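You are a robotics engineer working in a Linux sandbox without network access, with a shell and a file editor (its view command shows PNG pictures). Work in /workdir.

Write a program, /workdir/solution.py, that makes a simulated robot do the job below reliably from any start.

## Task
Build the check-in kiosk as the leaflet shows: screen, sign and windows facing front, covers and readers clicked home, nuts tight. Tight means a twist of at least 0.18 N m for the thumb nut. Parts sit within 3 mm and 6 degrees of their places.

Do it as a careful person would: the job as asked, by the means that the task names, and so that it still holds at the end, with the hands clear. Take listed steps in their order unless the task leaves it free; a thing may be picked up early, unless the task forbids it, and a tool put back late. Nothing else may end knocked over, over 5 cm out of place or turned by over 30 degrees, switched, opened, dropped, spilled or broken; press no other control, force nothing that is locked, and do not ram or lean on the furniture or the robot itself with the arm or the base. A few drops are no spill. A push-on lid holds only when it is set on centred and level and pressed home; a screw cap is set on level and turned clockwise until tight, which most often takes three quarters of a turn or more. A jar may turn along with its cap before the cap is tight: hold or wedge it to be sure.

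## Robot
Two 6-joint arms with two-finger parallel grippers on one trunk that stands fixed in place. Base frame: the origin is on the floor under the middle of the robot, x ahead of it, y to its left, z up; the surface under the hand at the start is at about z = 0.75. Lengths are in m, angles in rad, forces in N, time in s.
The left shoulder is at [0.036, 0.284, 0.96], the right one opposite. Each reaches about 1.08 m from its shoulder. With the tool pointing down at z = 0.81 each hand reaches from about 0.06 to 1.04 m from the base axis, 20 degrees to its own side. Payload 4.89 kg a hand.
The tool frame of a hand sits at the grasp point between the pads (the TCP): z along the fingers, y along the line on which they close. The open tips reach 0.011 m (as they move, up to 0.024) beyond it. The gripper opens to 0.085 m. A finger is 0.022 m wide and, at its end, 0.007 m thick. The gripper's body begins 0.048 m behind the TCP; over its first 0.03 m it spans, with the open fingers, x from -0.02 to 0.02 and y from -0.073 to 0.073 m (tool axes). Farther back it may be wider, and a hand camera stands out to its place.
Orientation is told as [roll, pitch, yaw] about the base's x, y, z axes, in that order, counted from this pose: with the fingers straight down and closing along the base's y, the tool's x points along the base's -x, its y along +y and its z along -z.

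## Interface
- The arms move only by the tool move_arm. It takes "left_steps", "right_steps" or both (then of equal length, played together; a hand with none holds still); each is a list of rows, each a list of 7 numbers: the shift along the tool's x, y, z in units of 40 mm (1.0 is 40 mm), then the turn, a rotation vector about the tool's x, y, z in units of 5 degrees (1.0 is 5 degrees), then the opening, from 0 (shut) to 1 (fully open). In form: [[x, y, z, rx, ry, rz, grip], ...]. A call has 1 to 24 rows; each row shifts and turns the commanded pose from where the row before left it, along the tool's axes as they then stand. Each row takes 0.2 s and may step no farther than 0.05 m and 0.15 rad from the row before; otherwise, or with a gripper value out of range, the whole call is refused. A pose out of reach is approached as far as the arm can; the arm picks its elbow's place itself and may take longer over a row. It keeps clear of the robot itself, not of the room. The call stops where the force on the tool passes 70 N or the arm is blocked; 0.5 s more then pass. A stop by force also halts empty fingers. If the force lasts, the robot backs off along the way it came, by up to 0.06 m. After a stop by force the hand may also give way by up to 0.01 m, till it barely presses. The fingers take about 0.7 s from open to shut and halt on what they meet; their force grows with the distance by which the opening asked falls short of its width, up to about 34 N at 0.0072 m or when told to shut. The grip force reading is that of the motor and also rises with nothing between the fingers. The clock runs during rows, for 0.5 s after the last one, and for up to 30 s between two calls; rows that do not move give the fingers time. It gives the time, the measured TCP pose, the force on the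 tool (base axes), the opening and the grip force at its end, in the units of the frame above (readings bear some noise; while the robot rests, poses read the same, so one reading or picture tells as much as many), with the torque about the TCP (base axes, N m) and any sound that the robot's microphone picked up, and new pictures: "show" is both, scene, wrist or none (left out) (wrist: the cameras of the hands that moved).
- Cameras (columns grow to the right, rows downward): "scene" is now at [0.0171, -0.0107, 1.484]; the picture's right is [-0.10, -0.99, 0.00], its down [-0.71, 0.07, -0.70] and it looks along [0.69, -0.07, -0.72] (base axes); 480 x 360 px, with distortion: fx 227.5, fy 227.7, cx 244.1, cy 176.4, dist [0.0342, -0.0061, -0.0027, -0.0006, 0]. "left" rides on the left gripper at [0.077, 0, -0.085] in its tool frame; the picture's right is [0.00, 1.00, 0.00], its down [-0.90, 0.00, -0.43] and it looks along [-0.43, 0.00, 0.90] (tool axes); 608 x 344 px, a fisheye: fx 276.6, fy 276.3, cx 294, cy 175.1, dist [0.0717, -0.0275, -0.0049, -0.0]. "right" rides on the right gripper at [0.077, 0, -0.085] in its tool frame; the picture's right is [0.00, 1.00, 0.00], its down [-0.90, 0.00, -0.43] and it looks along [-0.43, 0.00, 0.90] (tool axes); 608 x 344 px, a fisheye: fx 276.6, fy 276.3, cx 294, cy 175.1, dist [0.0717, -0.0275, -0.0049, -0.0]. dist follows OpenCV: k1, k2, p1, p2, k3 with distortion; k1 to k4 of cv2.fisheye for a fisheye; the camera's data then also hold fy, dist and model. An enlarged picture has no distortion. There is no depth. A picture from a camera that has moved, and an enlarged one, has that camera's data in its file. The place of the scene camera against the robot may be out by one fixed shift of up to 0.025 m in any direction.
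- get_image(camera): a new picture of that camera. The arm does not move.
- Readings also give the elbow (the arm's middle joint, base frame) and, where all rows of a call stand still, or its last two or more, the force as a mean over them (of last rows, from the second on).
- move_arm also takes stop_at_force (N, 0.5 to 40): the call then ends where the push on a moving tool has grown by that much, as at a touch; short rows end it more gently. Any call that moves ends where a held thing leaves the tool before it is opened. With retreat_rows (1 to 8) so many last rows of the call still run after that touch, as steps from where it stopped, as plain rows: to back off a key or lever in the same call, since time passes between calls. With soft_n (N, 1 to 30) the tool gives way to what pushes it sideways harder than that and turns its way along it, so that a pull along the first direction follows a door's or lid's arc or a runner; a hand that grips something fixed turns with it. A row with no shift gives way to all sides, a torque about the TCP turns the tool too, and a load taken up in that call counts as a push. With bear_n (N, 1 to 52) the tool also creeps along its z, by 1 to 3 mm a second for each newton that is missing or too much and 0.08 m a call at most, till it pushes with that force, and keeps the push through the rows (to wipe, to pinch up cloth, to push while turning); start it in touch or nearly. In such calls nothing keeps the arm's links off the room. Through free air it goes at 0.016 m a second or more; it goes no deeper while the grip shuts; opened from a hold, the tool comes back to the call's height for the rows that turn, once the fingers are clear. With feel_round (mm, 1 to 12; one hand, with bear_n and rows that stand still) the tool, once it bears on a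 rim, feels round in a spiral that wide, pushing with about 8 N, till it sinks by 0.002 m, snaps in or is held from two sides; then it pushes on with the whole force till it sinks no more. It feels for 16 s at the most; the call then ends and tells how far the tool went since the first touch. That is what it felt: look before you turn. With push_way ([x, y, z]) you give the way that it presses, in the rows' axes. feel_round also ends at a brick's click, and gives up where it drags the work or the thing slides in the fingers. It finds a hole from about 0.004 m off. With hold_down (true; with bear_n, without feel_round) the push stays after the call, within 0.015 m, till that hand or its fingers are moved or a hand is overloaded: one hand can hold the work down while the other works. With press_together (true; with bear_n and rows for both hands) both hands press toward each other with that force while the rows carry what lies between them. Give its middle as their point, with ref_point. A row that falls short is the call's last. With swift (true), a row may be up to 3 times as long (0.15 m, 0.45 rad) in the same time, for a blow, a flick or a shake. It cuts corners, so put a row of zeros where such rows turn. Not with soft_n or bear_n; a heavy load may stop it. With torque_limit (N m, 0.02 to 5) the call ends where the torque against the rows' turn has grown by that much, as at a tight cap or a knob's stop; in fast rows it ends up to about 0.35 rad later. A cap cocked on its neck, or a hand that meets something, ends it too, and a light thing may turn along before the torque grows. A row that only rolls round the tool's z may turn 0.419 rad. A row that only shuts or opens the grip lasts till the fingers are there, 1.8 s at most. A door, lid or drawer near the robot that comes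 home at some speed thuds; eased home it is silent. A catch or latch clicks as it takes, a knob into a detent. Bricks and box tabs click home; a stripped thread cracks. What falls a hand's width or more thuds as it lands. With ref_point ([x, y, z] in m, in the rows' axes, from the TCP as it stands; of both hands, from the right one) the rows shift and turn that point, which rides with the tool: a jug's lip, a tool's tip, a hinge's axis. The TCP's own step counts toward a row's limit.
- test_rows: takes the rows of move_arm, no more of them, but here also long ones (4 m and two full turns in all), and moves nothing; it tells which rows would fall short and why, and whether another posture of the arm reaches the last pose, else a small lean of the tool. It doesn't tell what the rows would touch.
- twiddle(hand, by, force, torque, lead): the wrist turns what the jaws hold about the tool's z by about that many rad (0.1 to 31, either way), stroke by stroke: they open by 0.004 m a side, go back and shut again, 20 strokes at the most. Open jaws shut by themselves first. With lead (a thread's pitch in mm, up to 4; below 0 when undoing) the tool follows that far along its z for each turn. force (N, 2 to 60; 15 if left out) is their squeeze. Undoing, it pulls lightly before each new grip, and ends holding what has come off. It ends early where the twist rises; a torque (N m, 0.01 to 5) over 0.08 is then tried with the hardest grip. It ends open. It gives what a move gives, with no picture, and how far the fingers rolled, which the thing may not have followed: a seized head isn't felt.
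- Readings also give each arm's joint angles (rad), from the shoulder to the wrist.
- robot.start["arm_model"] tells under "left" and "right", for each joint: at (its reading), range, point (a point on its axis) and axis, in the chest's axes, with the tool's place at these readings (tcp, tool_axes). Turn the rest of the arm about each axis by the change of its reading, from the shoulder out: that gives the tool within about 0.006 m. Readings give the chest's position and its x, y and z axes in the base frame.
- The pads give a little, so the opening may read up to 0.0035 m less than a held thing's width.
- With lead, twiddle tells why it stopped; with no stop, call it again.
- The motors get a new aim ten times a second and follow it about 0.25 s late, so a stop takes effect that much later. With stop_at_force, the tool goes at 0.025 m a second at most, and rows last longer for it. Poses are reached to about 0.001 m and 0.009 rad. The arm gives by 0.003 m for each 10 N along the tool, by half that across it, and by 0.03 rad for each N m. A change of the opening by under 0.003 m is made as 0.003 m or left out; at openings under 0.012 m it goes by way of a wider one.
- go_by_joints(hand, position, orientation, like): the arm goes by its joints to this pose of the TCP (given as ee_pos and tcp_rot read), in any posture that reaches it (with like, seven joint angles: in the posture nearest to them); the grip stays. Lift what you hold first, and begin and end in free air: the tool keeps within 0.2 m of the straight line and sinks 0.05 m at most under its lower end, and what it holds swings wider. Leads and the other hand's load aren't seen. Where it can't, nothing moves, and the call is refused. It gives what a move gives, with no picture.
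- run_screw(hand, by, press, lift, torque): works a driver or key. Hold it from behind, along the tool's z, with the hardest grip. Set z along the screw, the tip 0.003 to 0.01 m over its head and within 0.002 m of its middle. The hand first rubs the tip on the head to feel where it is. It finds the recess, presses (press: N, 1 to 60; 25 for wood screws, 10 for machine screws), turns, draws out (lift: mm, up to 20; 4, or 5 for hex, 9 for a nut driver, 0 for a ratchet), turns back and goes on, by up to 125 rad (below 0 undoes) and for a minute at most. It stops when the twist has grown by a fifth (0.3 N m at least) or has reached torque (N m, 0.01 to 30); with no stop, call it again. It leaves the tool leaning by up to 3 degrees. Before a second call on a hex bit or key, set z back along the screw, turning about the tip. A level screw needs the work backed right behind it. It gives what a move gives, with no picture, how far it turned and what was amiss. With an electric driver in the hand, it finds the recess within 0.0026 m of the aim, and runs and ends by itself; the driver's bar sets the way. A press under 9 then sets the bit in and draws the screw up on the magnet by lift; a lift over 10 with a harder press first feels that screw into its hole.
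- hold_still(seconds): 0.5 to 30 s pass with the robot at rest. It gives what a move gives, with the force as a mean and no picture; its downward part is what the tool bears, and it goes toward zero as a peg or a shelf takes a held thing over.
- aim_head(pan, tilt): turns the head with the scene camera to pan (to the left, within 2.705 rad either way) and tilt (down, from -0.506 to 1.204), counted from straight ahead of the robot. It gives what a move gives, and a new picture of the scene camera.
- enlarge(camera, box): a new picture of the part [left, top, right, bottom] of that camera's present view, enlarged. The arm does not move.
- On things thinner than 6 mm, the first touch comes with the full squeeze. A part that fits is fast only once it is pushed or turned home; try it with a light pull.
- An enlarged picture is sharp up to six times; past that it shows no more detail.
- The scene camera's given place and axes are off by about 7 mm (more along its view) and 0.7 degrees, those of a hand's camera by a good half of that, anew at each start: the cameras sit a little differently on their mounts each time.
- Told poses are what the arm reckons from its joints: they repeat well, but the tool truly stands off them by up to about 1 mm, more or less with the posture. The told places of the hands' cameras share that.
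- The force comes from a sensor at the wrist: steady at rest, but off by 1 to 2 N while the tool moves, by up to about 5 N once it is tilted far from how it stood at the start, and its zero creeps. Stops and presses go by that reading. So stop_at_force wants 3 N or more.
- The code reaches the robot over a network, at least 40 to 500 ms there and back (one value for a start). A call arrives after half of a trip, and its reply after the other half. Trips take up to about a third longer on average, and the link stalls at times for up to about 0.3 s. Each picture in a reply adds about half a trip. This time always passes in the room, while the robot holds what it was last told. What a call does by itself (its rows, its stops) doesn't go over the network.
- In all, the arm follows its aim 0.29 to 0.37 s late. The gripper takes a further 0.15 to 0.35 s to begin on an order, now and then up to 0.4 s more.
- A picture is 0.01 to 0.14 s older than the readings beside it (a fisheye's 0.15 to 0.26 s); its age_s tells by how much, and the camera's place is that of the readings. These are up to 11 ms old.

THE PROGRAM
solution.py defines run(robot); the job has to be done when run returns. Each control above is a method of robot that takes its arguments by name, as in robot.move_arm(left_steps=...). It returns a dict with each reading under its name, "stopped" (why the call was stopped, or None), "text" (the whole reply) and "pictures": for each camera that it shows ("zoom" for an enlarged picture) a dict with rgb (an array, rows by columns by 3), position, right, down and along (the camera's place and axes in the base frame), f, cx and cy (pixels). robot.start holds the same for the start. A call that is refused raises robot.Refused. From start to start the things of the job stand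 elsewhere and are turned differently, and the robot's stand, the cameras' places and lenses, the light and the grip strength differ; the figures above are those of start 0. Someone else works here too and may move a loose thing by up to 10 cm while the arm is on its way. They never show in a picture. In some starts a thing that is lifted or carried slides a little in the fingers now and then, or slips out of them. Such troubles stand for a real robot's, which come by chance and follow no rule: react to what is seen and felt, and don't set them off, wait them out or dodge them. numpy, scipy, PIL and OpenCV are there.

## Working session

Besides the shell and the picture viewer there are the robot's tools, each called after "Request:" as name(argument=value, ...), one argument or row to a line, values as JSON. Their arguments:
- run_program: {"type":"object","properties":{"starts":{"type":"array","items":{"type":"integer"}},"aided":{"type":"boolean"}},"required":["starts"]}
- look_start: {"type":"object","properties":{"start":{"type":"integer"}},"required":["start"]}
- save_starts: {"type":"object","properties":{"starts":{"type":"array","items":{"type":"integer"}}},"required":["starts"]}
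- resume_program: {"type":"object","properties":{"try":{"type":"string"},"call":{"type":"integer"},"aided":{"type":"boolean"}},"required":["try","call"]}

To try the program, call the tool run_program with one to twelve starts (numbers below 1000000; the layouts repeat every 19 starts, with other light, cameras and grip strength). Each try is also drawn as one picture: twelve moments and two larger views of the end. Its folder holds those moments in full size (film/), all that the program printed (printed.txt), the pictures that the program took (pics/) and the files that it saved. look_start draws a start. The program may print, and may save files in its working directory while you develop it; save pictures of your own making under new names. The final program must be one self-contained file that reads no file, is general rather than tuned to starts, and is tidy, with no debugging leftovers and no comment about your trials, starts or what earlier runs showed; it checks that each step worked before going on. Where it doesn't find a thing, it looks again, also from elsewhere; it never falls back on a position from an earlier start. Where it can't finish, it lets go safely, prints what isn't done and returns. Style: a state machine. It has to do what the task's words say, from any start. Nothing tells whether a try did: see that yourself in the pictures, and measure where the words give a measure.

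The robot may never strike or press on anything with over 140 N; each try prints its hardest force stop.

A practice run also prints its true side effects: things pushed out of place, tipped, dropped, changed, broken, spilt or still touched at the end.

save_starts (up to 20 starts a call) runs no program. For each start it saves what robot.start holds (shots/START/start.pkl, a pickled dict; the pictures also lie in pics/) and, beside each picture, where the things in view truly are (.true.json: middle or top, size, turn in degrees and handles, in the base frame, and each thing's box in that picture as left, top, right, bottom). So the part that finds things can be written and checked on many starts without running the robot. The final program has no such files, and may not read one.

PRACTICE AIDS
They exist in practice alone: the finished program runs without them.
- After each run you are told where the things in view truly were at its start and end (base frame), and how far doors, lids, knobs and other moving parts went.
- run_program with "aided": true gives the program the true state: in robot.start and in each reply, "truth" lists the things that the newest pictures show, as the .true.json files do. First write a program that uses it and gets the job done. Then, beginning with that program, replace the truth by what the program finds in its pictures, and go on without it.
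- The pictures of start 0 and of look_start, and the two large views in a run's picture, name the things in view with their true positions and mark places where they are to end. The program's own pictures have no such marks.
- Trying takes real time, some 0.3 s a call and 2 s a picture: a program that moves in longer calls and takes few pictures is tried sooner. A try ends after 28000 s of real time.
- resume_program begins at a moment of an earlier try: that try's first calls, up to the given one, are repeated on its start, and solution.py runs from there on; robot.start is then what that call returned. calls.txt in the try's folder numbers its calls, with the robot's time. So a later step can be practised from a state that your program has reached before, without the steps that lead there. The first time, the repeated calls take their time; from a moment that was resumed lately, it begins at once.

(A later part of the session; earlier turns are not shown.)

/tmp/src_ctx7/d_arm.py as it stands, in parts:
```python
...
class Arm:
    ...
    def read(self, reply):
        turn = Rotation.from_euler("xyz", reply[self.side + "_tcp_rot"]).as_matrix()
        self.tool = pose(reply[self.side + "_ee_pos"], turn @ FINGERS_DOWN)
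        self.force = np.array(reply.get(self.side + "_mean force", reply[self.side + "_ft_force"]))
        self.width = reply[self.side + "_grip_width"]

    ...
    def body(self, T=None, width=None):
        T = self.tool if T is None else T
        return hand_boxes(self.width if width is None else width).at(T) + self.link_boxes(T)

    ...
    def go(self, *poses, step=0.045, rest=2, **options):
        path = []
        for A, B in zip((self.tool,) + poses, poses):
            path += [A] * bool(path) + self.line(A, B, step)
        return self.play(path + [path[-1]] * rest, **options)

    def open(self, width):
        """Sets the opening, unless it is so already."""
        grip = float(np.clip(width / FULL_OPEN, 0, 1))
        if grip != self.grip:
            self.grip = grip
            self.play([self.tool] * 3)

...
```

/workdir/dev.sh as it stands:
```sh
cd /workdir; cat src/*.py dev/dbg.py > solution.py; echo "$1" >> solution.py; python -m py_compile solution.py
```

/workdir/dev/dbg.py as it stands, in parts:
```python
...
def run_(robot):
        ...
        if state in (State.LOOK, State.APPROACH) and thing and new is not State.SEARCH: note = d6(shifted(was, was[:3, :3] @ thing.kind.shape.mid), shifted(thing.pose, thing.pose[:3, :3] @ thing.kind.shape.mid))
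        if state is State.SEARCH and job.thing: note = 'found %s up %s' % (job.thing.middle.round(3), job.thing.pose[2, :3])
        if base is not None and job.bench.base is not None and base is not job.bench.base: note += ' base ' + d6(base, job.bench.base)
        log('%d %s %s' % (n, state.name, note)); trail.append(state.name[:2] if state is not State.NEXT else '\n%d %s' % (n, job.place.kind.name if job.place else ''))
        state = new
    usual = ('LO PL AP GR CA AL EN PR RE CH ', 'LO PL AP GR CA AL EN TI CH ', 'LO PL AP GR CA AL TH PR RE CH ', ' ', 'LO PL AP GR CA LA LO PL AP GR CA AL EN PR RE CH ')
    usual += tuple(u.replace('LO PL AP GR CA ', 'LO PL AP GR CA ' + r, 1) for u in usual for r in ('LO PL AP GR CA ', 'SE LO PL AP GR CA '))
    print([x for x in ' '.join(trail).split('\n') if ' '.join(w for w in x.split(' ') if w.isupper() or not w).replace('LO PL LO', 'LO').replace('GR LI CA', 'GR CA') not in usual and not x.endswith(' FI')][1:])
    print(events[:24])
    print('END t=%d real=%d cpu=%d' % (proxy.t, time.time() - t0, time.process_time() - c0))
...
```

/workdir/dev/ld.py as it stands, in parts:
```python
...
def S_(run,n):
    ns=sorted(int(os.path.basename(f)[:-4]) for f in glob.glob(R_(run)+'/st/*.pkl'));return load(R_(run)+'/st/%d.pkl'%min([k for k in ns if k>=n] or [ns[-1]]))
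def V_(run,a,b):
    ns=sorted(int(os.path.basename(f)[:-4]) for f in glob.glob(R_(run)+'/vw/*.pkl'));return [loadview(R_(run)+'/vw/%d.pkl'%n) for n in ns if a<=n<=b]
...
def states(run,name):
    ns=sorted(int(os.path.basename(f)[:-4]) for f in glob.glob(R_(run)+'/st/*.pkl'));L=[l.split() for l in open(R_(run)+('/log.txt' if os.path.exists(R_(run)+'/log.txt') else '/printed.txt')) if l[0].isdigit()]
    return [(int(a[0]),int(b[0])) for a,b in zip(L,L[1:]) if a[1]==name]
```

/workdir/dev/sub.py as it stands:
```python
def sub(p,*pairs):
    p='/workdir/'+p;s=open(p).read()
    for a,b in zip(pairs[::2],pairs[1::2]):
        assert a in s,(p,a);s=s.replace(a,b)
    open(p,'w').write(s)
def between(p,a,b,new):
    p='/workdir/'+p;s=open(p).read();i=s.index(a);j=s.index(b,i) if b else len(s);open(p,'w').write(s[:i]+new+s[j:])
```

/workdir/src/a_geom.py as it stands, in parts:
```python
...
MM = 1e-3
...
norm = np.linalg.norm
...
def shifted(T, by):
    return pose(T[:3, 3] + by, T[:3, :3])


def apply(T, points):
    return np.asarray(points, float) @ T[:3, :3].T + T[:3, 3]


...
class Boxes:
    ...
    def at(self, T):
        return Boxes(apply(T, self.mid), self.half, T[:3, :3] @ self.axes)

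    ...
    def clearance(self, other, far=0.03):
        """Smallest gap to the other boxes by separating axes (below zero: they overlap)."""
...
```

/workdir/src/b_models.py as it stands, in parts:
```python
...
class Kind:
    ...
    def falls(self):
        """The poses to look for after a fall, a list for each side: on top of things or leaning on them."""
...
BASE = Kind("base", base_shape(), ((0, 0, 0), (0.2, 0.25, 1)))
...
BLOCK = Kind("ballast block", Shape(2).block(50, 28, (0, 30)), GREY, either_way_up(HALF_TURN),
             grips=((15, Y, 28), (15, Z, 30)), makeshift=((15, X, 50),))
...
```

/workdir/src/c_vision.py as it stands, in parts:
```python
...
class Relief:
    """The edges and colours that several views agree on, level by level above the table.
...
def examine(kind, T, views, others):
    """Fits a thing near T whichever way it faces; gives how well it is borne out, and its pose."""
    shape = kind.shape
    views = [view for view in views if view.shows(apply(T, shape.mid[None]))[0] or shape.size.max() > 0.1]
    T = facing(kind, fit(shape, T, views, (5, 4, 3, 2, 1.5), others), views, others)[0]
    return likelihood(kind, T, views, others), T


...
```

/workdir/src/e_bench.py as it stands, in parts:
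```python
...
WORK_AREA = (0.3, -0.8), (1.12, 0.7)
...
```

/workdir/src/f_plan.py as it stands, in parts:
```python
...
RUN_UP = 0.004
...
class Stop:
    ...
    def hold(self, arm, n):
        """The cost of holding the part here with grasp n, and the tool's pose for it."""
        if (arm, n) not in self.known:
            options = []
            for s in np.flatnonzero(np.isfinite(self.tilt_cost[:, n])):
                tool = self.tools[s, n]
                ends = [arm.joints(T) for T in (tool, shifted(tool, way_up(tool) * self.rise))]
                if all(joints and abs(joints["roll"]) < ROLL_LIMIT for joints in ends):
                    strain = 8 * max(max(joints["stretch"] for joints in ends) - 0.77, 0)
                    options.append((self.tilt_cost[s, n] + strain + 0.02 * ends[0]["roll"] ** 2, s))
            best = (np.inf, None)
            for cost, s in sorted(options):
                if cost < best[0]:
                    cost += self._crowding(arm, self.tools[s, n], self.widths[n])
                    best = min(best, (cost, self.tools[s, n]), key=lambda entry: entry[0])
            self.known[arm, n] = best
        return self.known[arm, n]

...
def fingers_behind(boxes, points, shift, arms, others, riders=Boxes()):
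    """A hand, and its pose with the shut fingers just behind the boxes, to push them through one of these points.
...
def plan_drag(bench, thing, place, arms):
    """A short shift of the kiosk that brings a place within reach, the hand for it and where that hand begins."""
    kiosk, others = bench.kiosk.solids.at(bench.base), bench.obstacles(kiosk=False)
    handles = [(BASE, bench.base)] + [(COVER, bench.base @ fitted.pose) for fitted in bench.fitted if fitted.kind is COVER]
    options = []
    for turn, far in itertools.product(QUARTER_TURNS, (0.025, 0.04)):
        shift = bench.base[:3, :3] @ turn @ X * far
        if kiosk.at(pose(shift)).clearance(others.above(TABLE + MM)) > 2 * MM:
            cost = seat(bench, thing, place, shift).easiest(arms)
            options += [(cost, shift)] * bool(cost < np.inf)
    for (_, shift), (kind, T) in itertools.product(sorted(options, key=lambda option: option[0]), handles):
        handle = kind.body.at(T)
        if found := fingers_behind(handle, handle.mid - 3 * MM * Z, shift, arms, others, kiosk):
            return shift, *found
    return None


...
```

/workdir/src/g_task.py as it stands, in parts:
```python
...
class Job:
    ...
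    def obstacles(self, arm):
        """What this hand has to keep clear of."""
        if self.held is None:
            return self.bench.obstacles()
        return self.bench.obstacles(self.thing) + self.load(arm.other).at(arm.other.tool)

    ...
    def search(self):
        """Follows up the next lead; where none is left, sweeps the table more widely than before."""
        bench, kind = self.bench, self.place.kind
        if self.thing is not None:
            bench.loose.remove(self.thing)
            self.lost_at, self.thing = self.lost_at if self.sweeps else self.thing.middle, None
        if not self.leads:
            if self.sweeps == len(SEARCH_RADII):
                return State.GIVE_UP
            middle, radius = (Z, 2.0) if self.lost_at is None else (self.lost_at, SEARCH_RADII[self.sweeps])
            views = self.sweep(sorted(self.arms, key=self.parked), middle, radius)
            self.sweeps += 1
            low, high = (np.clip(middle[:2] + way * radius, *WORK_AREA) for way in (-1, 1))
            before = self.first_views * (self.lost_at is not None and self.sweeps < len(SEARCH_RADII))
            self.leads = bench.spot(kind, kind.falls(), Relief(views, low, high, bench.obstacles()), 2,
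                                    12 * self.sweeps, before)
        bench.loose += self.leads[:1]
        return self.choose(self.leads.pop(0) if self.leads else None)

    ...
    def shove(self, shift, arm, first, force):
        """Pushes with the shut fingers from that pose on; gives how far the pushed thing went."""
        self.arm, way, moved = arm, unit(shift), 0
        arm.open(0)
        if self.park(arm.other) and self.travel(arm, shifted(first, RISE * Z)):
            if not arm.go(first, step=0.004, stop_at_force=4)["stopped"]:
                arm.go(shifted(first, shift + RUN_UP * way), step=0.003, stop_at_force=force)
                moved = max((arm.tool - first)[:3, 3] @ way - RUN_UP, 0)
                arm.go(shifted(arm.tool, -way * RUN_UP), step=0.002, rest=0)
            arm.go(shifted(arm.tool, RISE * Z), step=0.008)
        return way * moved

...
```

Request:
resume_program(
  try="033_start31",
  call=622,
  aided=true,
)

```text
start 31: the program ran to its end; ended at 2535 s after 279 calls; force stops 0; side effects: none; picture: runs/034_start31/film.png
truly, at the start (base frame, m): kiosk base middle [0.756, 0.057, 0.772], turned 78.0 degrees; ballast block middle [0.518, -0.237, 0.764], turned -112.0 degrees; ballast block middle [0.651, -0.373, 0.774], turned 178.0 degrees; power pack middle [0.526, -0.155, 0.764], turned 101.0 degrees; frame post middle [0.765, 0.458, 0.845], turned -90.0 degrees; frame post middle [0.765, 0.266, 0.845], turned -90.0 degrees; tablet sill middle [0.628, 0.54, 0.758], turned -8.0 degrees; check-in tablet middle [0.83, 0.362, 0.811], turned -90.0 degrees; frame rail middle [0.703, 0.362, 0.769], turned -90.0 degrees; header sign middle [0.765, 0.362, 0.782], turned -90.0 degrees; label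 roll middle [0.586, -0.441, 0.764], turned -28.0 degrees; stylus holder middle [0.831, -0.373, 0.779], turned 15.0 degrees; stylus middle [0.817, -0.187, 0.806], turned -90.0 degrees; ballast cover middle [0.585, 0.362, 0.777], turned -90.0 degrees; thumb nut middle [0.593, -0.222, 0.766], turned -90.0 degrees; thumb nut middle [0.593, -0.302, 0.766], turned -90.0 degrees
truly, at the end (base frame, m): kiosk base middle [0.755, 0.033, 0.772], turned 82.0 degrees; ballast block middle [0.677, -0.026, 0.779], turned 82.0 degrees; ballast block middle [0.698, 0.113, 0.779], turned -99.0 degrees; power pack middle [0.688, 0.044, 0.779], turned 82.0 degrees; frame post middle [0.768, 0.124, 0.85], turned -99.0 degrees; frame post middle [0.741, -0.058, 0.85], turned -98.0 degrees; tablet sill middle [0.755, 0.034, 0.8], turned -99.0 degrees; check-in tablet middle [0.755, 0.034, 0.86], turned 81.0 degrees; frame rail middle [0.754, 0.034, 0.924], turned 82.0 degrees; header sign middle [0.754, 0.034, 0.949], turned 81.0 degrees; label roll middle [0.806, -0.069, 0.783], turned 165.0 degrees; stylus holder middle [0.835, 0.123, 0.784], turned -8.0 degrees; stylus middle [0.836, 0.122, 0.815], turned 162.0 degrees; ballast cover middle [0.688, 0.043, 0.783], turned 81.0 degrees; thumb nut middle [0.741, -0.058, 0.933], turned -113.0 degrees; thumb nut middle [0.768, 0.124, 0.933], turned -87.0 degrees
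['622 orange reader LO PL AP GR LI LO PL AP GR LI CA LA LO PL AP GR LI CA LA LO PL DR LO PL DR LO PL DR LO PL DR LO PL AP GR LI CA AL EN PR RE CH ']
['705 MOVED kiosk base [0.755, 0.051, 0.772] from [0.756, 0.057, 0.772]', '705 MOVED ballast block [0.675, -0.005, 0.779] from [0.704, 0.14, 0.779]', '705 MOVED ballast block [0.702, 0.132, 0.779] from [0.675, -0.005, 0.779]', '705 MOVED power pack [0.689, 0.064, 0.779] from [0.69, 0.072, 0.779]', '705 MOVED frame post [0.773, 0.141, 0.85] from [0.737, -0.033, 0.85]', '705 MOVED frame post [0.738, -0.04, 0.85] from [0.773, 0.141, 0.85]', '705 MOVED tablet sill [0.755, 0.051, 0.8] from [0.756, 0.057, 0.8]', '705 MOVED check-in tablet [0.755, 0.051, 0.86] from [0.756, 0.057, 0.86]', '705 MOVED frame rail [0.755, 0.052, 0.924] from [0.755, 0.058, 0.924]', '705 MOVED header sign [0.755, 0.052, 0.949] from [0.755, 0.058, 0.949]', '705 MOVED label roll [0.802, -0.054, 0.783] from [0.801, -0.049, 0.783]', '705 MOVED stylus holder [0.84, 0.136, 0.784] from [0.841, 0.141, 0.784]', '705 MOVED ballast cover [0.689, 0.063, 0.783] from [0.689, 0.071, 0.782]', '705 MOVED thumb nut [0.738, -0.04, 0.933] from [0.775, 0.147, 0.933]', '705 MOVED thumb nut [0.773, 0.141, 0.933] from [0.738, -0.04, 0.933]', '724 MOVED kiosk base [0.755, 0.044, 0.772] from [0.755, 0.051, 0.772]', '724 MOVED ballast block [0.676, -0.012, 0.779] from [0.702, 0.132, 0.779]', '724 MOVED ballast block [0.7, 0.126, 0.779] from [0.676, -0.012, 0.779]', '724 MOVED power pack [0.688, 0.057, 0.779] from [0.689, 0.064, 0.779]', '724 MOVED frame post [0.771, 0.135, 0.85] from [0.738, -0.04, 0.85]', '724 MOVED frame post [0.739, -0.046, 0.85] from [0.771, 0.135, 0.85]', '724 MOVED tablet sill [0.755, 0.045, 0.8] from [0.755, 0.051, 0.8]', '724 MOVED check-in tablet [0.755, 0.045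, 0.86] from [0.755, 0.051, 0.86]', '724 MOVED frame rail [0.754, 0.045, 0.924] from [0.755, 0.052, 0.924]']
END t=2535 real=542 cpu=222
```

```bash
cd /workdir && grep -v MOVED runs/034_start31/log.txt | cut -c1-170 | sed -n 14,75p; ./dev.sh "RESUME=[(('033_start31',622),99),(('033_start33',167),4)]"
```

```text
    #666 move stop_at_force=3 h=-1.1 F=[ 0.3 -0.4  0.3] M=[ 0.01 -0.04  0.01] w=29.9 14 (right hand): TOUCH's line, as far along as the tool got 
663 LAY_DOWN 
668 LOOK [0.3 0.6 0.9] [ 0.2 -0.  -0.4]
676 PLAN right cost 2.8 w 30 tilt 44 45 final False
676 APPROACH [ 0.2  0.2 -0.3] [-0.   0.   0.3]
680 GRASP 
683 LIFT 
684 CARRY 
    follow 0.55>0.82/45 [-0.5  0.2 -0.5] [ 0.   0.4 -0. ] kiosk 0.00/0
    #688 move stop_at_force=3 h=0.0 F=[ 1.1  0.  -0.6] M=[-0.02  0.32  0.03] w=29.9 13 (right hand): TOUCH's line, as far along as the tool got 
685 LAY_DOWN 
690 LOOK [-0.5 -0.4 -0.4] [-0.1  0.  -1. ]
695 PLAN right cost 0.9 w 30 tilt 0 0 final True
    #696 move  h=nan F=[-0.3 -0.3 -1. ] M=[ 0.06 -0.07  0.01] w=0.0  
    #697 move  h=nan F=[-0.2 -0.5  0. ] M=[-0.04  0.08  0.  ] w=85.3  
    #698 move  h=nan F=[-0.2 -0.2 -1.2] M=[-0.01 -0.02  0.03] w=0.0  
    #699 move stop_at_force=4 h=nan F=[-0.3 -0.4 -0.6] M=[ 0.03 -0.04  0.05] w=0.0  
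    #700 move stop_at_force=25 h=nan F=[-0.5  0.3 -0.9] M=[-0.05 -0.05  0.05] w=0.0 8 (left hand): TOUCH's line, as far along as the tool got pop
    #701 move  h=nan F=[-0.2 -0.5 -0.4] M=[ 0.08 -0.04  0.02] w=0.0  
    #702 move  h=nan F=[-0.5 -0.2 -1.4] M=[-0.03 -0.03  0.03] w=0.0  
    #703 move  h=nan F=[ 0.4 -1.  -0.2] M=[0.05 0.01 0.  ] w=0.0  
    #704 move  h=nan F=[ 0.3 -0.7 -0.4] M=[ 0.05  0.02 -0.02] w=85.3  
    #706 move  h=nan F=[ 0.4 -1.  -0.7] M=[ 0.15 -0.01  0.06] w=85.3  
    #708 move  h=nan F=[ 0.6 -1.  -0.5] M=[0.14 0.03 0.06] w=85.3  
695 DRAG  base [-0.1 -5.4  0. ] [-0.   0.   1.3]
709 LOOK [ 0.  -0.1 -0. ] [ 0.  -0.   0.1]
714 PLAN right cost 0.9 w 30 tilt 0 0 final True
    #715 move  h=nan F=[ 0.3 -0.6 -0.6] M=[0.09 0.04 0.  ] w=0.0  
    #716 move  h=nan F=[-0.2 -0.4 -0.3] M=[-0.06  0.04 -0.01] w=85.3  
    #717 move  h=nan F=[ 0.1 -0.1 -1. ] M=[-0.04 -0.02  0.04] w=0.0  
    #718 move stop_at_force=4 h=nan F=[-0.7 -0.2 -0.7] M=[ 0.08 -0.12  0.07] w=0.0  
    #719 move stop_at_force=25 h=nan F=[ 0.  -0.1 -0.3] M=[ 0.06 -0.01  0.02] w=0.0 9 (left hand): TOUCH's line, as far along as the tool got 
    #720 move  h=nan F=[ 0.1 -0.2 -1.6] M=[-0.02  0.01  0.01] w=0.0  
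    #721 move  h=nan F=[-1.  -0.6 -0.8] M=[ 0.15 -0.16  0.07] w=0.0  
    #722 move  h=nan F=[ 0.5 -0.2 -0.5] M=[-0.01  0.05 -0.05] w=0.0  
    #723 move  h=nan F=[ 0.1 -0.4 -0.8] M=[0.01 0.   0.01] w=85.3  
    #725 move  h=nan F=[ 0.8 -0.8 -0.6] M=[0.12 0.05 0.03] w=85.3  
    #727 move  h=nan F=[ 0.3 -1.1 -0.8] M=[0.2 0.  0.1] w=85.3  
714 DRAG  base [-0.5 -6.   0. ] [-0.   0.   0.9]
728 LOOK [-0.1  0.4  0.5] [-0.   0.   0.1]
733 PLAN right cost 0.9 w 30 tilt 0 0 final True
    #734 move  h=nan F=[-0.4 -0.5 -0.8] M=[ 0.15 -0.07  0.  ] w=0.0  
    #735 move  h=nan F=[-0.6 -0.4 -0.4] M=[ 0.01  0.05 -0.01] w=85.3  
    #736 move  h=nan F=[-0.1 -0.2 -1. ] M=[-0.03  0.01  0.03] w=0.0  
    #737 move stop_at_force=4 h=nan F=[-0.5 -0.2 -1.4] M=[-0.03 -0.1   0.08] w=0.0  
    #738 move stop_at_force=25 h=nan F=[-0.4  0.3 -0.3] M=[-0.01 -0.07  0.05] w=0.0 8 (left hand): TOUCH's line, as far along as the tool got 
    #739 move  h=nan F=[-0.6  0.  -0.9] M=[ 0.   -0.1   0.06] w=0.0  
    #740 move  h=nan F=[-0.4 -0.  -0.9] M=[-0.01 -0.12  0.05] w=0.0  
    #741 move  h=nan F=[ 0.5 -0.5 -0.2] M=[ 0.01  0.07 -0.07] w=0.0  
    #742 move  h=nan F=[ 0.5 -0.3 -0.6] M=[ 0.02  0.06 -0.07] w=85.3  
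    #744 move  h=nan F=[ 0.9 -0.9 -0.6] M=[0.14 0.14 0.  ] w=85.3  
    #746 move  h=nan F=[ 0.2 -0.9 -0.2] M=[0.07 0.01 0.02] w=85.3  
733 DRAG  base [-0.2 -6.   0. ] [-0.  0.  1.]
747 LOOK [-0.1 -0.4 -0.5] [-0. -0. -0.]
752 PLAN right cost 0.9 w 30 tilt 0 0 final True
    #753 move  h=nan F=[ 0.8 -0.6 -0.6] M=[0.12 0.08 0.01] w=0.0  
    #754 move  h=nan F=[-0.5 -0.3 -0.3] M=[-0.03  0.06  0.  ] w=85.3  
    #755 move  h=nan F=[-0.7  0.1 -0.9] M=[-0.03 -0.07  0.06] w=0.0  
    #756 move stop_at_force=4 h=nan F=[-0.2 -0.1 -0.9] M=[-0.02  0.01  0.01] w=0.0  
    #757 move stop_at_force=25 h=nan F=[-0.6  0.  -1.4] M=[-0.01 -0.08  0.05] w=0.0 8 (left hand): TOUCH's line, as far along as the tool got 
    #758 move  h=nan F=[ 0.3 -0.1 -0.9] M=[0.02 0.04 0.  ] w=0.0  
    #759 move  h=nan F=[-0.6 -0.1 -1.6] M=[-0.02 -0.08  0.04] w=0.0  
```

Request:
resume_program(
  try="033_start33",
  call=167,
  aided=true,
)

```text
start 33: the program ran to its end; ended at 796 s after 276 calls; force stops 0; side effects: none; picture: runs/035_start33/film.png
truly, at the start (base frame, m): kiosk base middle [0.601, -0.122, 0.772], turned 99.0 degrees; ballast block middle [0.541, -0.633, 0.765], turned 94.0 degrees; ballast block middle [0.43, -0.378, 0.769], turned -128.0 degrees; power pack middle [0.671, -0.312, 0.769], turned -32.0 degrees; frame post middle [0.665, 0.258, 0.845], turned -90.0 degrees; frame post middle [0.665, 0.066, 0.845], turned -90.0 degrees; tablet sill middle [0.425, 0.163, 0.758], turned -94.0 degrees; check-in tablet middle [0.73, 0.162, 0.811], turned -90.0 degrees; frame rail middle [0.603, 0.162, 0.769], turned -90.0 degrees; header sign middle [0.665, 0.162, 0.782], turned -90.0 degrees; label roll middle [0.554, -0.396, 0.773], turned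 -168.0 degrees; stylus holder middle [0.748, -0.3, 0.77], turned 125.0 degrees; stylus middle [0.717, -0.387, 0.806], turned -90.0 degrees; ballast cover middle [0.485, 0.162, 0.777], turned -90.0 degrees; thumb nut middle [0.493, -0.422, 0.766], turned -90.0 degrees; thumb nut middle [0.476, -0.479, 0.766], turned -23.0 degrees
truly, at the end (base frame, m): kiosk base middle [0.601, -0.122, 0.772], turned 99.0 degrees; ballast block middle [0.545, -0.202, 0.779], turned -80.0 degrees; ballast block middle [0.522, -0.064, 0.779], turned -80.0 degrees; power pack middle [0.533, -0.133, 0.779], turned 99.0 degrees; frame post middle [0.665, 0.258, 0.845], turned -90.0 degrees; frame post middle [0.665, 0.066, 0.845], turned -90.0 degrees; tablet sill middle [0.425, 0.163, 0.758], turned -94.0 degrees; check-in tablet middle [0.73, 0.162, 0.811], turned -90.0 degrees; frame rail middle [0.603, 0.162, 0.769], turned -90.0 degrees; header sign middle [0.665, 0.162, 0.782], turned -90.0 degrees; label roll middle [0.554, -0.396, 0.773], turned -168.0 degrees; stylus holder middle [0.748, -0.3, 0.77], turned 125.0 degrees; stylus middle [0.717, -0.387, 0.806], turned -90.0 degrees; ballast cover middle [0.534, -0.133, 0.782], turned -80.0 degrees; thumb nut middle [0.493, -0.422, 0.766], turned -90.0 degrees; thumb nut middle [0.476, -0.479, 0.766], turned -23.0 degrees
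['167 ballast block SE LO SE LO SE LO SE LO PL LO PL AP GR LI CA AL EN PR RE CH ', '414 ballast cover LO PL AP GR LI CA AL EN PR RE CH']
['405 OFF ballast block [-0.   1.2  0.1] tilt 179/0']
END t=796 real=301 cpu=114
```

```bash
cd /workdir && cat > /tmp/e.py <<'E'
exec(open('/workdir/dev/sub.py').read())
between('src/f_plan.py','    kiosk, others = bench.kiosk.solids.at(bench.base), bench.obstacles(kiosk','    options = []\n    for turn, far','''    kiosk, plate, others = bench.kiosk.solids.at(bench.base), BASE.body.at(bench.base), bench.obstacles(kiosk=False)
''')
between('src/f_plan.py','    for (_, shift), (kind, T) in','            return shift, *found','''    for _, shift in sorted(options, key=lambda option: option[0]):
        if found := fingers_behind(plate, plate.mid + [0 * Z, 2 * MM * Z], shift, arms, others, kiosk):
''')
sub('src/g_task.py','force=25','force=40')
E
python /tmp/e.py; grep -v '^ ' runs/035_start33/log.txt | head -12; cat > /tmp/t.py <<'E'
exec(open('/workdir/dev/ld.py').read())
job,st=S_('034_start31',695);p=plan_drag(job.bench,job.thing,job.place,job.arms);print(p[0],p[1].side,p[2])
run='035_start33'
job,st=S_(run,168);b=job.bench;k=BLOCK;P=np.array([0.43,-0.378,0.769])
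for a,c in states(run,'SEARCH'):
    V=V_(run,a,c)
    if len(V)<5: continue
    relief=Relief(V,*WORK_AREA,b.obstacles());taken=b.obstacles(racks=False)
    for poses in k.falls():
        c=[T for s,T in relief.search(k,poses,300) if k.shape.solids.at(T).clearance(taken) > -0.012]
        print(len(V),[i for i,T in enumerate(c) if norm(apply(T,k.shape.mid)-P)<.01],[(i,'%.2f'%s,apply(T,k.shape.mid)) for i,(s,T) in enumerate(examine(k,T,V,b.obstacles()) for T in c[:24]) if s>.36])
E
OMP_NUM_THREADS=1 python /tmp/t.py
```

```text
167 NEXT ==== ballast block t=0 real=0 cpu=0
167 SEARCH found [0.428 0.254 0.83 ] up [0.024 0.014 1.   ]
233 LOOK 
239 SEARCH found [0.424 0.167 0.785] up [-0.149  0.966 -0.213]
239 LOOK 
245 SEARCH found [ 1.002 -0.619  0.798] up [-0.748 -0.644 -0.161]
310 LOOK 
314 SEARCH found [ 0.429 -0.377  0.77 ] up [ 0.01   0.477 -0.879]
379 LOOK [ 0.5 -0.2 -1.6] [-0.7  0.4 -1. ]
384 PLAN left cost 1.4 w 28 tilt 28 0 final True
384 LOOK [-0.  -1.   0.9] [ 0.5 -0.6  0.1]
389 PLAN left cost 1.2 w 28 tilt 28 0 final True
[-0.039  0.008 -0.   ] left [[-0.979  0.205  0.     0.869]
 [ 0.205  0.979  0.     0.033]
 [-0.002  0.    -1.     0.781]
 [ 0.     0.     0.     1.   ]]
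32 [13] [(12, '0.38', array([ 1.049, -0.628,  0.793])), (13, '0.69', array([ 0.429, -0.377,  0.769]))]
32 [23] [(23, '0.69', array([ 0.429, -0.377,  0.77 ]))]
32 [] []
33 [28] [(1, '0.42', array([ 1.005, -0.62 ,  0.791])), (2, '0.44', array([ 1.01 , -0.635,  0.787])), (6, '0.45', array([ 1.013, -0.621,  0.782]))]
33 [34] [(0, '0.43', array([ 1.008, -0.622,  0.786])), (7, '0.46', array([ 1.011, -0.632,  0.784])), (22, '0.45', array([ 1.009, -0.617,  0.795]))]
33 [] [(7, '0.47', array([ 1.002, -0.619,  0.798])), (22, '0.44', array([ 1.01 , -0.635,  0.787]))]
33 [15] [(0, '0.39', array([0.424, 0.119, 0.782])), (4, '0.42', array([0.426, 0.108, 0.776])), (15, '0.69', array([ 0.429, -0.377,  0.77 ]))]
33 [22] [(22, '0.70', array([ 0.429, -0.377,  0.77 ]))]
33 [] [(12, '0.36', array([0.435, 0.232, 0.787]))]
```

```bash
cd /workdir && sed -i 's/12 \* self.sweeps, before/20 + 10 * self.sweeps, before/' src/g_task.py && sed -n '1,3p;$p' runs/034_start31/calls.txt | cut -c1-150; ./dev.sh "RESUME=('034_start31',695);UNTIL=15"
```

```text
1 1.6 s move_arm
2 3.1 s move_arm
3 5.9 s move_arm
901 2535.4 s move_arm
```

Request:
resume_program(
  try="034_start31",
  call=695,
  aided=true,
)

```text
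start 31: the program ran to its end; ended at 2068 s after 47 calls; force stops 0; side effects: none; picture: runs/036_start31/film.png
truly, at the start (base frame, m): kiosk base middle [0.756, 0.057, 0.772], turned 78.0 degrees; ballast block middle [0.518, -0.237, 0.764], turned -112.0 degrees; ballast block middle [0.651, -0.373, 0.774], turned 178.0 degrees; power pack middle [0.526, -0.155, 0.764], turned 101.0 degrees; frame post middle [0.765, 0.458, 0.845], turned -90.0 degrees; frame post middle [0.765, 0.266, 0.845], turned -90.0 degrees; tablet sill middle [0.628, 0.54, 0.758], turned -8.0 degrees; check-in tablet middle [0.83, 0.362, 0.811], turned -90.0 degrees; frame rail middle [0.703, 0.362, 0.769], turned -90.0 degrees; header sign middle [0.765, 0.362, 0.782], turned -90.0 degrees; label roll middle [0.586, -0.441, 0.764], turned -28.0 degrees; stylus holder middle [0.831, -0.373, 0.779], turned 15.0 degrees; stylus middle [0.817, -0.187, 0.806], turned -90.0 degrees; ballast cover middle [0.585, 0.362, 0.777], turned -90.0 degrees; thumb nut middle [0.593, -0.222, 0.766], turned -90.0 degrees; thumb nut middle [0.593, -0.302, 0.766], turned -90.0 degrees
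truly, at the end (base frame, m): kiosk base middle [0.725, 0.065, 0.772], turned 78.0 degrees; frame post middle [0.744, 0.154, 0.85], turned -102.0 degrees; frame post middle [0.706, -0.025, 0.85], turned -102.0 degrees; tablet sill middle [0.726, 0.065, 0.8], turned -102.0 degrees; check-in tablet middle [0.726, 0.064, 0.86], turned 78.0 degrees; frame rail middle [0.725, 0.066, 0.924], turned 78.0 degrees; header sign middle [0.725, 0.066, 0.949], turned 78.0 degrees; label roll middle [0.771, -0.04, 0.783], turned 162.0 degrees; stylus holder middle [0.811, 0.148, 0.784], turned -12.0 degrees; stylus middle [0.817, -0.187, 0.806], turned -90.0 degrees; ballast cover middle [0.659, 0.079, 0.782], turned 78.0 degrees; thumb nut middle [0.706, -0.025, 0.933], turned -116.0 degrees; thumb nut middle [0.744, 0.154, 0.933], turned -91.0 degrees; printer cover middle [0.739, -0.262, 0.779], turned -90.0 degrees; card reader middle [0.739, -0.18, 0.784], turned -90.0 degrees; ticket scanner middle [0.799, 0.092, 0.791], turned 78.0 degrees
[]
[]
END t=2068 real=88 cpu=33
```

```bash
cd /workdir && grep -E '#' runs/036_start31/log.txt | head -7 | cut -c1-150; python - <<'E'
import glob,re,collections
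c=collections.Counter()
for f in sorted(glob.glob('runs/0[23]*/texts.txt')):
    t=open(f).read()
    for m in re.finditer(r'heard[^\n]*',t): c[m.group(0)[:80]]+=1
    if 'pop' in t: print(f,t.count('pop'))
print(c.most_common(20))
E
```

```text
    #696 move  h=nan F=[-0.2 -0.3 -1. ] M=[ 0.08 -0.06  0.  ] w=0.0  
    #697 move  h=nan F=[-0.  -0.6  0. ] M=[0.02 0.05 0.  ] w=85.3  
    #698 move  h=nan F=[-0.6  0.1 -0.8] M=[ 0.02 -0.11  0.02] w=0.0  
    #699 move  h=nan F=[-0.4 -0.4 -1.1] M=[ 0.06 -0.12  0.  ] w=0.0  
    #700 move stop_at_force=4 h=nan F=[-0.5 -0.2 -0.4] M=[ 0.05 -0.06  0.01] w=0.0  
    #701 move stop_at_force=40 h=nan F=[18.  -4.8 -0.7] M=[ 0.08 -0.43  0.03] w=0.0  
    #702 move  h=nan F=[ 8.7 -1.6 -0.3] M=[ 0.09 -0.23  0.01] w=0.0  
runs/034_start31/texts.txt 1
[('heard: snap', 72), ('heard: thud', 13), ('heard: thud, thud', 1), ('heard: pop', 1)]
```

```bash
cd /workdir && cat > /tmp/e.py <<'E'
exec(open('/workdir/dev/sub.py').read())
sub('src/g_task.py','''arm.go(shifted(arm.tool, -way * RUN_UP), step=0.002, rest=0)''','''arm.go(shifted(arm.tool, -way * (RUN_UP + min(moved, 0.006))), step=0.002, rest=0)''')
sub('dev/dbg.py',"print(events[:24])","print([e for e in events if 'MOVED' not in e][:16], [e for e in events if 'MOVED' in e][:4])")
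E
python /tmp/e.py; ./dev.sh "CHANCE={'':0.2,'tablet':0};SEED=5"
```

```text
(no output)
```

Request:
run_program(
  starts=[52,37,50,21,23,25],
  aided=true,
)

```text
start 52: the program ran to its end; ended at 2424 s after 846 calls; force stops 0; side effects: none; picture: runs/037_start52/film.png
truly, at the start (base frame, m): kiosk base middle [0.601, -0.122, 0.772], turned 100.0 degrees; ballast block middle [0.541, -0.633, 0.765], turned 94.0 degrees; ballast block middle [0.43, -0.378, 0.769], turned -128.0 degrees; power pack middle [0.671, -0.312, 0.769], turned -32.0 degrees; frame post middle [0.665, 0.258, 0.845], turned -90.0 degrees; frame post middle [0.665, 0.066, 0.845], turned -90.0 degrees; tablet sill middle [0.425, 0.163, 0.758], turned -93.0 degrees; check-in tablet middle [0.73, 0.162, 0.811], turned -90.0 degrees; frame rail middle [0.603, 0.162, 0.769], turned -90.0 degrees; header sign middle [0.665, 0.162, 0.782], turned -90.0 degrees; label roll middle [0.554, -0.396, 0.773], turned -168.0 degrees; stylus holder middle [0.748, -0.3, 0.77], turned 125.0 degrees; stylus middle [0.717, -0.387, 0.806], turned -90.0 degrees; ballast cover middle [0.485, 0.162, 0.777], turned -90.0 degrees; thumb nut middle [0.493, -0.422, 0.766], turned -90.0 degrees; thumb nut middle [0.476, -0.479, 0.766], turned -23.0 degrees
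truly, at the end (base frame, m): kiosk base middle [0.601, -0.122, 0.772], turned 100.0 degrees; ballast block middle [0.522, -0.064, 0.779], turned -80.0 degrees; ballast block middle [0.545, -0.202, 0.779], turned -80.0 degrees; power pack middle [0.534, -0.133, 0.779], turned 100.0 degrees; frame post middle [0.586, -0.031, 0.85], turned -81.0 degrees; frame post middle [0.616, -0.212, 0.85], turned -81.0 degrees; tablet sill middle [0.601, -0.121, 0.8], turned 100.0 degrees; check-in tablet middle [0.601, -0.122, 0.86], turned 100.0 degrees; frame rail middle [0.601, -0.122, 0.924], turned -80.0 degrees; header sign middle [0.601, -0.122, 0.949], turned 100.0 degrees; label roll middle [0.682, -0.204, 0.783], turned 86.0 degrees; stylus holder middle [0.65, -0.012, 0.784], turned -80.0 degrees; stylus middle [0.65, -0.012, 0.815], turned -92.0 degrees; ballast cover middle [0.534, -0.133, 0.782], turned -81.0 degrees; thumb nut middle [0.616, -0.212, 0.933], turned -148.0 degrees; thumb nut middle [0.586, -0.031, 0.933], turned -8.0 degrees
['287 sill LO PL AP GR LI CA SE LO PL AP GR LI CA LA LO PL AP GR LI CA AL TH PR RE CH ', '528 sign LO PL AP GR LI CA SE LO PL AP GR LI CA HA CA AL EN PR RE CH ', '638 label roll LO SE LO PL AP GR LI CA AL EN PR RE CH ', '685 orange reader LO PL AP GR LI CA LA LO PL AP LO PL AP GR LI CA AL EN PR RE CH ']
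['drop sill', 'drop thumb ', 'drop sign'] ['305 MOVED tablet sill [0.566, -0.084, 0.802] from [0.425, 0.163, 0.758]', '459 MOVED label roll [0.531, -0.487, 0.773] from [0.554, -0.396, 0.773]', '546 MOVED header sign [0.558, 0.063, 0.762] from [0.665, 0.162, 0.782]']
END t=2424 real=1611 cpu=332

start 37: the program ran to its end; ended at 1120 s after 530 calls; force stops 0; side effects: none; picture: runs/037_start37/film.png
truly, at the start (base frame, m): kiosk base middle [0.582, -0.066, 0.772], turned 71.0 degrees; ballast block middle [0.408, -0.004, 0.765], turned 69.0 degrees; ballast block middle [0.49, -0.404, 0.774], turned -121.0 degrees; power pack middle [0.411, -0.503, 0.764], turned 15.0 degrees; frame post middle [0.615, 0.358, 0.845], turned -90.0 degrees; frame post middle [0.615, 0.166, 0.845], turned -90.0 degrees; tablet sill middle [0.5, 0.262, 0.767], turned -90.0 degrees; check-in tablet middle [0.68, 0.262, 0.811], turned -90.0 degrees; frame rail middle [0.553, 0.262, 0.769], turned -90.0 degrees; header sign middle [0.615, 0.262, 0.782], turned -90.0 degrees; label roll middle [0.556, -0.49, 0.77], turned -173.0 degrees; stylus holder middle [0.8, -0.392, 0.77], turned -139.0 degrees; stylus middle [0.657, -0.282, 0.806], turned -90.0 degrees; ballast cover middle [0.435, 0.262, 0.777], turned -90.0 degrees; thumb nut middle [0.433, -0.319, 0.766], turned -90.0 degrees; thumb nut middle [0.417, -0.401, 0.766], turned 173.0 degrees
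truly, at the end (base frame, m): kiosk base middle [0.582, -0.066, 0.772], turned 71.0 degrees; ballast block middle [0.495, -0.111, 0.779], turned 72.0 degrees; ballast block middle [0.539, 0.021, 0.779], turned -109.0 degrees; frame post middle [0.615, 0.358, 0.845], turned -90.0 degrees; frame post middle [0.584, 0.218, 0.771], turned -136.0 degrees; tablet sill middle [0.5, 0.262, 0.767], turned -90.0 degrees; check-in tablet middle [0.68, 0.262, 0.811], turned -90.0 degrees; frame rail middle [0.553, 0.262, 0.769], turned -90.0 degrees; header sign middle [0.619, 0.262, 0.782], turned -90.0 degrees; label roll middle [0.556, -0.49, 0.77], turned -173.0 degrees; stylus holder middle [0.8, -0.392, 0.77], turned -139.0 degrees; stylus middle [0.657, -0.282, 0.806], turned -90.0 degrees; ballast cover middle [0.518, -0.045, 0.782], turned -109.0 degrees; thumb nut middle [0.433, -0.319, 0.766], turned -90.0 degrees; thumb nut middle [0.417, -0.401, 0.766], turned 173.0 degrees; printer cover middle [0.58, -0.358, 0.779], turned -90.0 degrees
Not done: post, post, sill, tablet, rail, thumb nut, thumb nut, sign, stylus holder, label roll, orange reader, blue reader, printer cover, stylus
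[]
['drop power ', '132 OFF power pack [0.5 0.6 0.7] tilt 4/0', 'drop ballas', '208 OFF ballast block [ 0.4  0.5 -1.2] tilt 0/180', '229 OFF ballast block [0.2 0.3 0.4] tilt 0/180', 'drop post'] ['185 MOVED ballast block [0.438, -0.071, 0.764] from [0.49, -0.404, 0.774]', '319 MOVED header sign [0.619, 0.262, 0.782] from [0.615, 0.262, 0.782]']
END t=1120 real=1832 cpu=1039

start 50: the program ran to its end; ended at 3177 s after 1063 calls; force stops 0; side effects: none; picture: runs/037_start50/film.png
truly, at the start (base frame, m): kiosk base middle [0.756, 0.057, 0.772], turned 78.0 degrees; ballast block middle [0.518, -0.237, 0.764], turned -112.0 degrees; ballast block middle [0.651, -0.373, 0.774], turned 178.0 degrees; power pack middle [0.526, -0.155, 0.764], turned 101.0 degrees; frame post middle [0.765, 0.458, 0.845], turned -90.0 degrees; frame post middle [0.765, 0.266, 0.845], turned -90.0 degrees; tablet sill middle [0.628, 0.54, 0.758], turned -8.0 degrees; check-in tablet middle [0.83, 0.362, 0.811], turned -90.0 degrees; frame rail middle [0.703, 0.362, 0.769], turned -90.0 degrees; header sign middle [0.765, 0.362, 0.782], turned -90.0 degrees; label roll middle [0.586, -0.441, 0.764], turned -28.0 degrees; stylus holder middle [0.831, -0.373, 0.779], turned 15.0 degrees; stylus middle [0.817, -0.187, 0.806], turned -90.0 degrees; ballast cover middle [0.585, 0.362, 0.777], turned -90.0 degrees; thumb nut middle [0.593, -0.222, 0.766], turned -90.0 degrees; thumb nut middle [0.593, -0.302, 0.766], turned -90.0 degrees
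truly, at the end (base frame, m): kiosk base middle [0.723, 0.064, 0.772], turned 78.0 degrees; ballast block middle [0.643, 0.009, 0.779], turned -102.0 degrees; ballast block middle [0.671, 0.147, 0.779], turned -102.0 degrees; power pack middle [0.657, 0.078, 0.779], turned 78.0 degrees; frame post middle [0.742, 0.154, 0.85], turned -102.0 degrees; frame post middle [0.705, -0.026, 0.85], turned -102.0 degrees; tablet sill middle [0.724, 0.064, 0.8], turned -102.0 degrees; check-in tablet middle [0.723, 0.064, 0.86], turned 78.0 degrees; frame rail middle [0.723, 0.064, 0.924], turned 79.0 degrees; header sign middle [0.723, 0.064, 0.949], turned 79.0 degrees; label roll middle [0.77, -0.041, 0.783], turned 156.0 degrees; stylus holder middle [0.808, 0.148, 0.784], turned 78.0 degrees; stylus middle [0.809, 0.149, 0.816], turned 162.0 degrees; ballast cover middle [0.657, 0.078, 0.782], turned 78.0 degrees; thumb nut middle [0.705, -0.026, 0.933], turned -119.0 degrees; thumb nut middle [0.742, 0.154, 0.933], turned -80.0 degrees
['652 orange reader LO PL AP GR LI CA LO SE LO SE LO SE LO SE LO PL AP GR LI CA LA LO PL AP GR LI CA LA LO PL DR LO PL AP GR LI CA AL EN PR RE CH ']
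['137 OFF power pack [-0.5 -0.3 -0.4] tilt 0/180', '140 OFF power pack [-0.3 -0.4 -0. ] tilt 0/180', '184 OFF ballast block [ 0.3 -0.8 -0.9] tilt 0/180', 'drop ballas', '318 OFF post [-3.   0.3  3.4] tilt 0/0', '321 OFF post [-2.6 -0.1  2.9] tilt 0/0', '432 OFF rail [0.2 0.5 2.5] tilt 0/0', 'drop stylus', 'drop orange'] ['923 MOVED kiosk base [0.723, 0.064, 0.772] from [0.756, 0.057, 0.772]', '923 MOVED ballast block [0.643, 0.009, 0.779] from [0.704, 0.14, 0.779]', '923 MOVED ballast block [0.671, 0.147, 0.779] from [0.643, 0.009, 0.779]', '923 MOVED power pack [0.657, 0.078, 0.779] from [0.689, 0.072, 0.779]']
END t=3176 real=3067 cpu=1479

start 21: the program ran to its end; ended at 2398 s after 894 calls; force stops 0; side effects: none; picture: runs/037_start21/film.png
truly, at the start (base frame, m): kiosk base middle [0.74, -0.025, 0.772], turned 178.0 degrees; ballast block middle [0.595, -0.483, 0.765], turned -115.0 degrees; ballast block middle [0.557, -0.146, 0.765], turned -51.0 degrees; power pack middle [0.715, -0.52, 0.765], turned 134.0 degrees; frame post middle [0.763, 0.37, 0.845], turned -90.0 degrees; frame post middle [0.764, 0.179, 0.845], turned -90.0 degrees; tablet sill middle [0.648, 0.274, 0.767], turned -90.0 degrees; check-in tablet middle [0.828, 0.275, 0.811], turned -90.0 degrees; frame rail middle [0.702, 0.274, 0.769], turned -90.0 degrees; header sign middle [0.763, 0.275, 0.782], turned -90.0 degrees; label roll middle [0.645, -0.172, 0.764], turned 16.0 degrees; stylus holder middle [0.853, -0.275, 0.779], turned -123.0 degrees; stylus middle [0.817, -0.237, 0.806], turned -90.0 degrees; ballast cover middle [0.583, 0.274, 0.777], turned -90.0 degrees; thumb nut middle [0.593, -0.272, 0.766], turned -90.0 degrees; thumb nut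 middle [0.587, -0.346, 0.766], turned 77.0 degrees
truly, at the end (base frame, m): kiosk base middle [0.74, -0.025, 0.772], turned 178.0 degrees; ballast block middle [0.668, -0.092, 0.779], turned 178.0 degrees; ballast block middle [0.808, -0.095, 0.779], turned -2.0 degrees; power pack middle [0.738, -0.093, 0.779], turned 178.0 degrees; frame post middle [0.648, -0.023, 0.85], turned 178.0 degrees; frame post middle [0.832, -0.028, 0.85], turned -3.0 degrees; tablet sill middle [0.739, -0.026, 0.8], turned -2.0 degrees; check-in tablet middle [0.741, -0.025, 0.86], turned 179.0 degrees; frame rail middle [0.74, -0.026, 0.924], turned -1.0 degrees; header sign middle [0.74, -0.026, 0.949], turned 178.0 degrees; label roll middle [0.836, 0.038, 0.783], turned -11.0 degrees; stylus holder middle [0.642, 0.044, 0.784], turned 178.0 degrees; stylus middle [0.642, 0.044, 0.815], turned -173.0 degrees; ballast cover middle [0.738, -0.093, 0.782], turned -1.0 degrees; thumb nut middle [0.832, -0.028, 0.933], turned -109.0 degrees; thumb nut middle [0.648, -0.023, 0.933], turned 85.0 degrees
['194 ballast cover LO PL AP GR LI LO PL AP GR LI CA AL EN PR RE CH ', '418 rail LO PL AP GR LI CA CA LO PL AP GR LI CA CA LO PL AP GR LI CA AL TH PR RE CH ', '696 blue reader LO PL AP GR LI CA SE LO PL AP GR LI CA LA LO PL AP GR LI CA LA LO PL LO PL AP GR LI CA AL EN PR RE CH ']
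['drop post', 'drop sill', 'drop blue r', 'drop stylus'] ['254 MOVED frame post [0.764, 0.156, 0.789] from [0.764, 0.179, 0.845]', '254 MOVED header sign [0.767, 0.275, 0.782] from [0.763, 0.275, 0.782]']
END t=2397 real=1795 cpu=424

start 23: the program ran to its end; ended at 1925 s after 766 calls; force stops 0; side effects: none; picture: runs/037_start23/film.png
truly, at the start (base frame, m): kiosk base middle [0.723, -0.002, 0.772], turned 92.0 degrees; ballast block middle [0.562, -0.059, 0.765], turned -22.0 degrees; ballast block middle [0.762, -0.412, 0.774], turned -21.0 degrees; power pack middle [0.628, -0.415, 0.774], turned 135.0 degrees; frame post middle [0.765, 0.408, 0.845], turned -90.0 degrees; frame post middle [0.765, 0.216, 0.845], turned -90.0 degrees; tablet sill middle [0.65, 0.312, 0.767], turned -90.0 degrees; check-in tablet middle [0.83, 0.312, 0.811], turned -90.0 degrees; frame rail middle [0.703, 0.312, 0.769], turned -90.0 degrees; header sign middle [0.765, 0.312, 0.782], turned -90.0 degrees; label roll middle [0.543, -0.126, 0.764], turned -44.0 degrees; stylus holder middle [0.795, -0.352, 0.779], turned 35.0 degrees; stylus middle [0.817, -0.237, 0.806], turned -90.0 degrees; ballast cover middle [0.585, 0.312, 0.777], turned -90.0 degrees; thumb nut middle [0.577, -0.285, 0.766], turned -178.0 degrees; thumb nut middle [0.593, -0.352, 0.766], turned -90.0 degrees
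truly, at the end (base frame, m): kiosk base middle [0.723, -0.002, 0.772], turned 92.0 degrees; ballast block middle [0.658, -0.074, 0.779], turned 92.0 degrees; ballast block middle [0.652, 0.066, 0.779], turned 93.0 degrees; power pack middle [0.656, -0.004, 0.779], turned -88.0 degrees; frame post middle [0.72, 0.09, 0.85], turned 92.0 degrees; frame post middle [0.727, -0.093, 0.85], turned -88.0 degrees; tablet sill middle [0.723, -0.002, 0.8], turned 92.0 degrees; check-in tablet middle [0.723, -0.002, 0.86], turned 93.0 degrees; frame rail middle [0.723, -0.001, 0.924], turned 93.0 degrees; header sign middle [0.723, -0.001, 0.949], turned 92.0 degrees; label roll middle [0.793, -0.094, 0.783], turned 115.0 degrees; stylus holder middle [0.786, 0.101, 0.784], turned -88.0 degrees; stylus middle [0.786, 0.101, 0.815], turned -73.0 degrees; ballast cover middle [0.655, -0.004, 0.782], turned 92.0 degrees; thumb nut middle [0.727, -0.093, 0.933], turned 138.0 degrees; thumb nut middle [0.72, 0.09, 0.933], turned -43.0 degrees
['102 power pack LO PL AP LO SE LO PL AP GR LI CA AL EN PR RE CH ']
['drop thumb '] ['110 MOVED power pack [0.654, -0.354, 0.774] from [0.628, -0.415, 0.774]', '475 MOVED thumb nut [0.624, -0.242, 0.766] from [0.593, -0.352, 0.766]']
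END t=1924 real=1358 cpu=255

start 25: the program ran to its end; ended at 2082 s after 826 calls; force stops 0; side effects: none; picture: runs/037_start25/film.png
truly, at the start (base frame, m): kiosk base middle [0.58, -0.104, 0.772], turned -85.0 degrees; ballast block middle [0.6, -0.479, 0.774], turned 153.0 degrees; ballast block middle [0.573, -0.548, 0.771], turned 120.0 degrees; power pack middle [0.406, -0.511, 0.774], turned -9.0 degrees; frame post middle [0.615, 0.308, 0.845], turned -90.0 degrees; frame post middle [0.615, 0.116, 0.845], turned -90.0 degrees; tablet sill middle [0.51, 0.181, 0.767], turned 85.0 degrees; check-in tablet middle [0.68, 0.212, 0.811], turned -90.0 degrees; frame rail middle [0.553, 0.212, 0.769], turned -90.0 degrees; header sign middle [0.615, 0.212, 0.782], turned -90.0 degrees; label roll middle [0.527, -0.613, 0.764], turned -54.0 degrees; stylus holder middle [0.706, -0.341, 0.779], turned -65.0 degrees; stylus middle [0.672, -0.338, 0.806], turned -91.0 degrees; ballast cover middle [0.435, 0.212, 0.777], turned -90.0 degrees; thumb nut middle [0.447, -0.367, 0.766], turned -91.0 degrees; thumb nut middle [0.447, -0.458, 0.766], turned 5.0 degrees
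truly, at the end (base frame, m): kiosk base middle [0.58, -0.104, 0.772], turned -85.0 degrees; ballast block middle [0.643, -0.029, 0.779], turned -85.0 degrees; ballast block middle [0.653, -0.168, 0.779], turned -85.0 degrees; power pack middle [0.648, -0.099, 0.779], turned 95.0 degrees; frame post middle [0.588, -0.196, 0.85], turned 94.0 degrees; frame post middle [0.573, -0.012, 0.85], turned -86.0 degrees; tablet sill middle [0.58, -0.104, 0.8], turned 95.0 degrees; check-in tablet middle [0.58, -0.104, 0.86], turned -85.0 degrees; frame rail middle [0.58, -0.104, 0.924], turned -85.0 degrees; header sign middle [0.58, -0.104, 0.949], turned -85.0 degrees; label roll middle [0.507, -0.015, 0.783], turned -16.0 degrees; stylus holder middle [0.523, -0.209, 0.784], turned 95.0 degrees; stylus middle [0.523, -0.209, 0.815], turned -81.0 degrees; ballast cover middle [0.648, -0.098, 0.782], turned -85.0 degrees; thumb nut middle [0.573, -0.012, 0.933], turned -73.0 degrees; thumb nut middle [0.588, -0.196, 0.933], turned 2.0 degrees
['477 sign LO PL AP GR LI CA SE LO PL AP GR LI CA CA LO PL AP GR LI CA HA CA AL EN PR RE CH ', '596 label roll LO PL AP LO SE LO PL AP GR LI CA LO PL AP GR LI CA AL EN PR RE CH ']
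['drop post', 'drop sign', 'drop label ', 'drop printe'] ['495 MOVED header sign [0.532, 0.195, 0.762] from [0.615, 0.212, 0.782]', '604 MOVED label roll [0.441, -0.57, 0.764] from [0.527, -0.613, 0.764]']
END t=2082 real=1368 cpu=250
```

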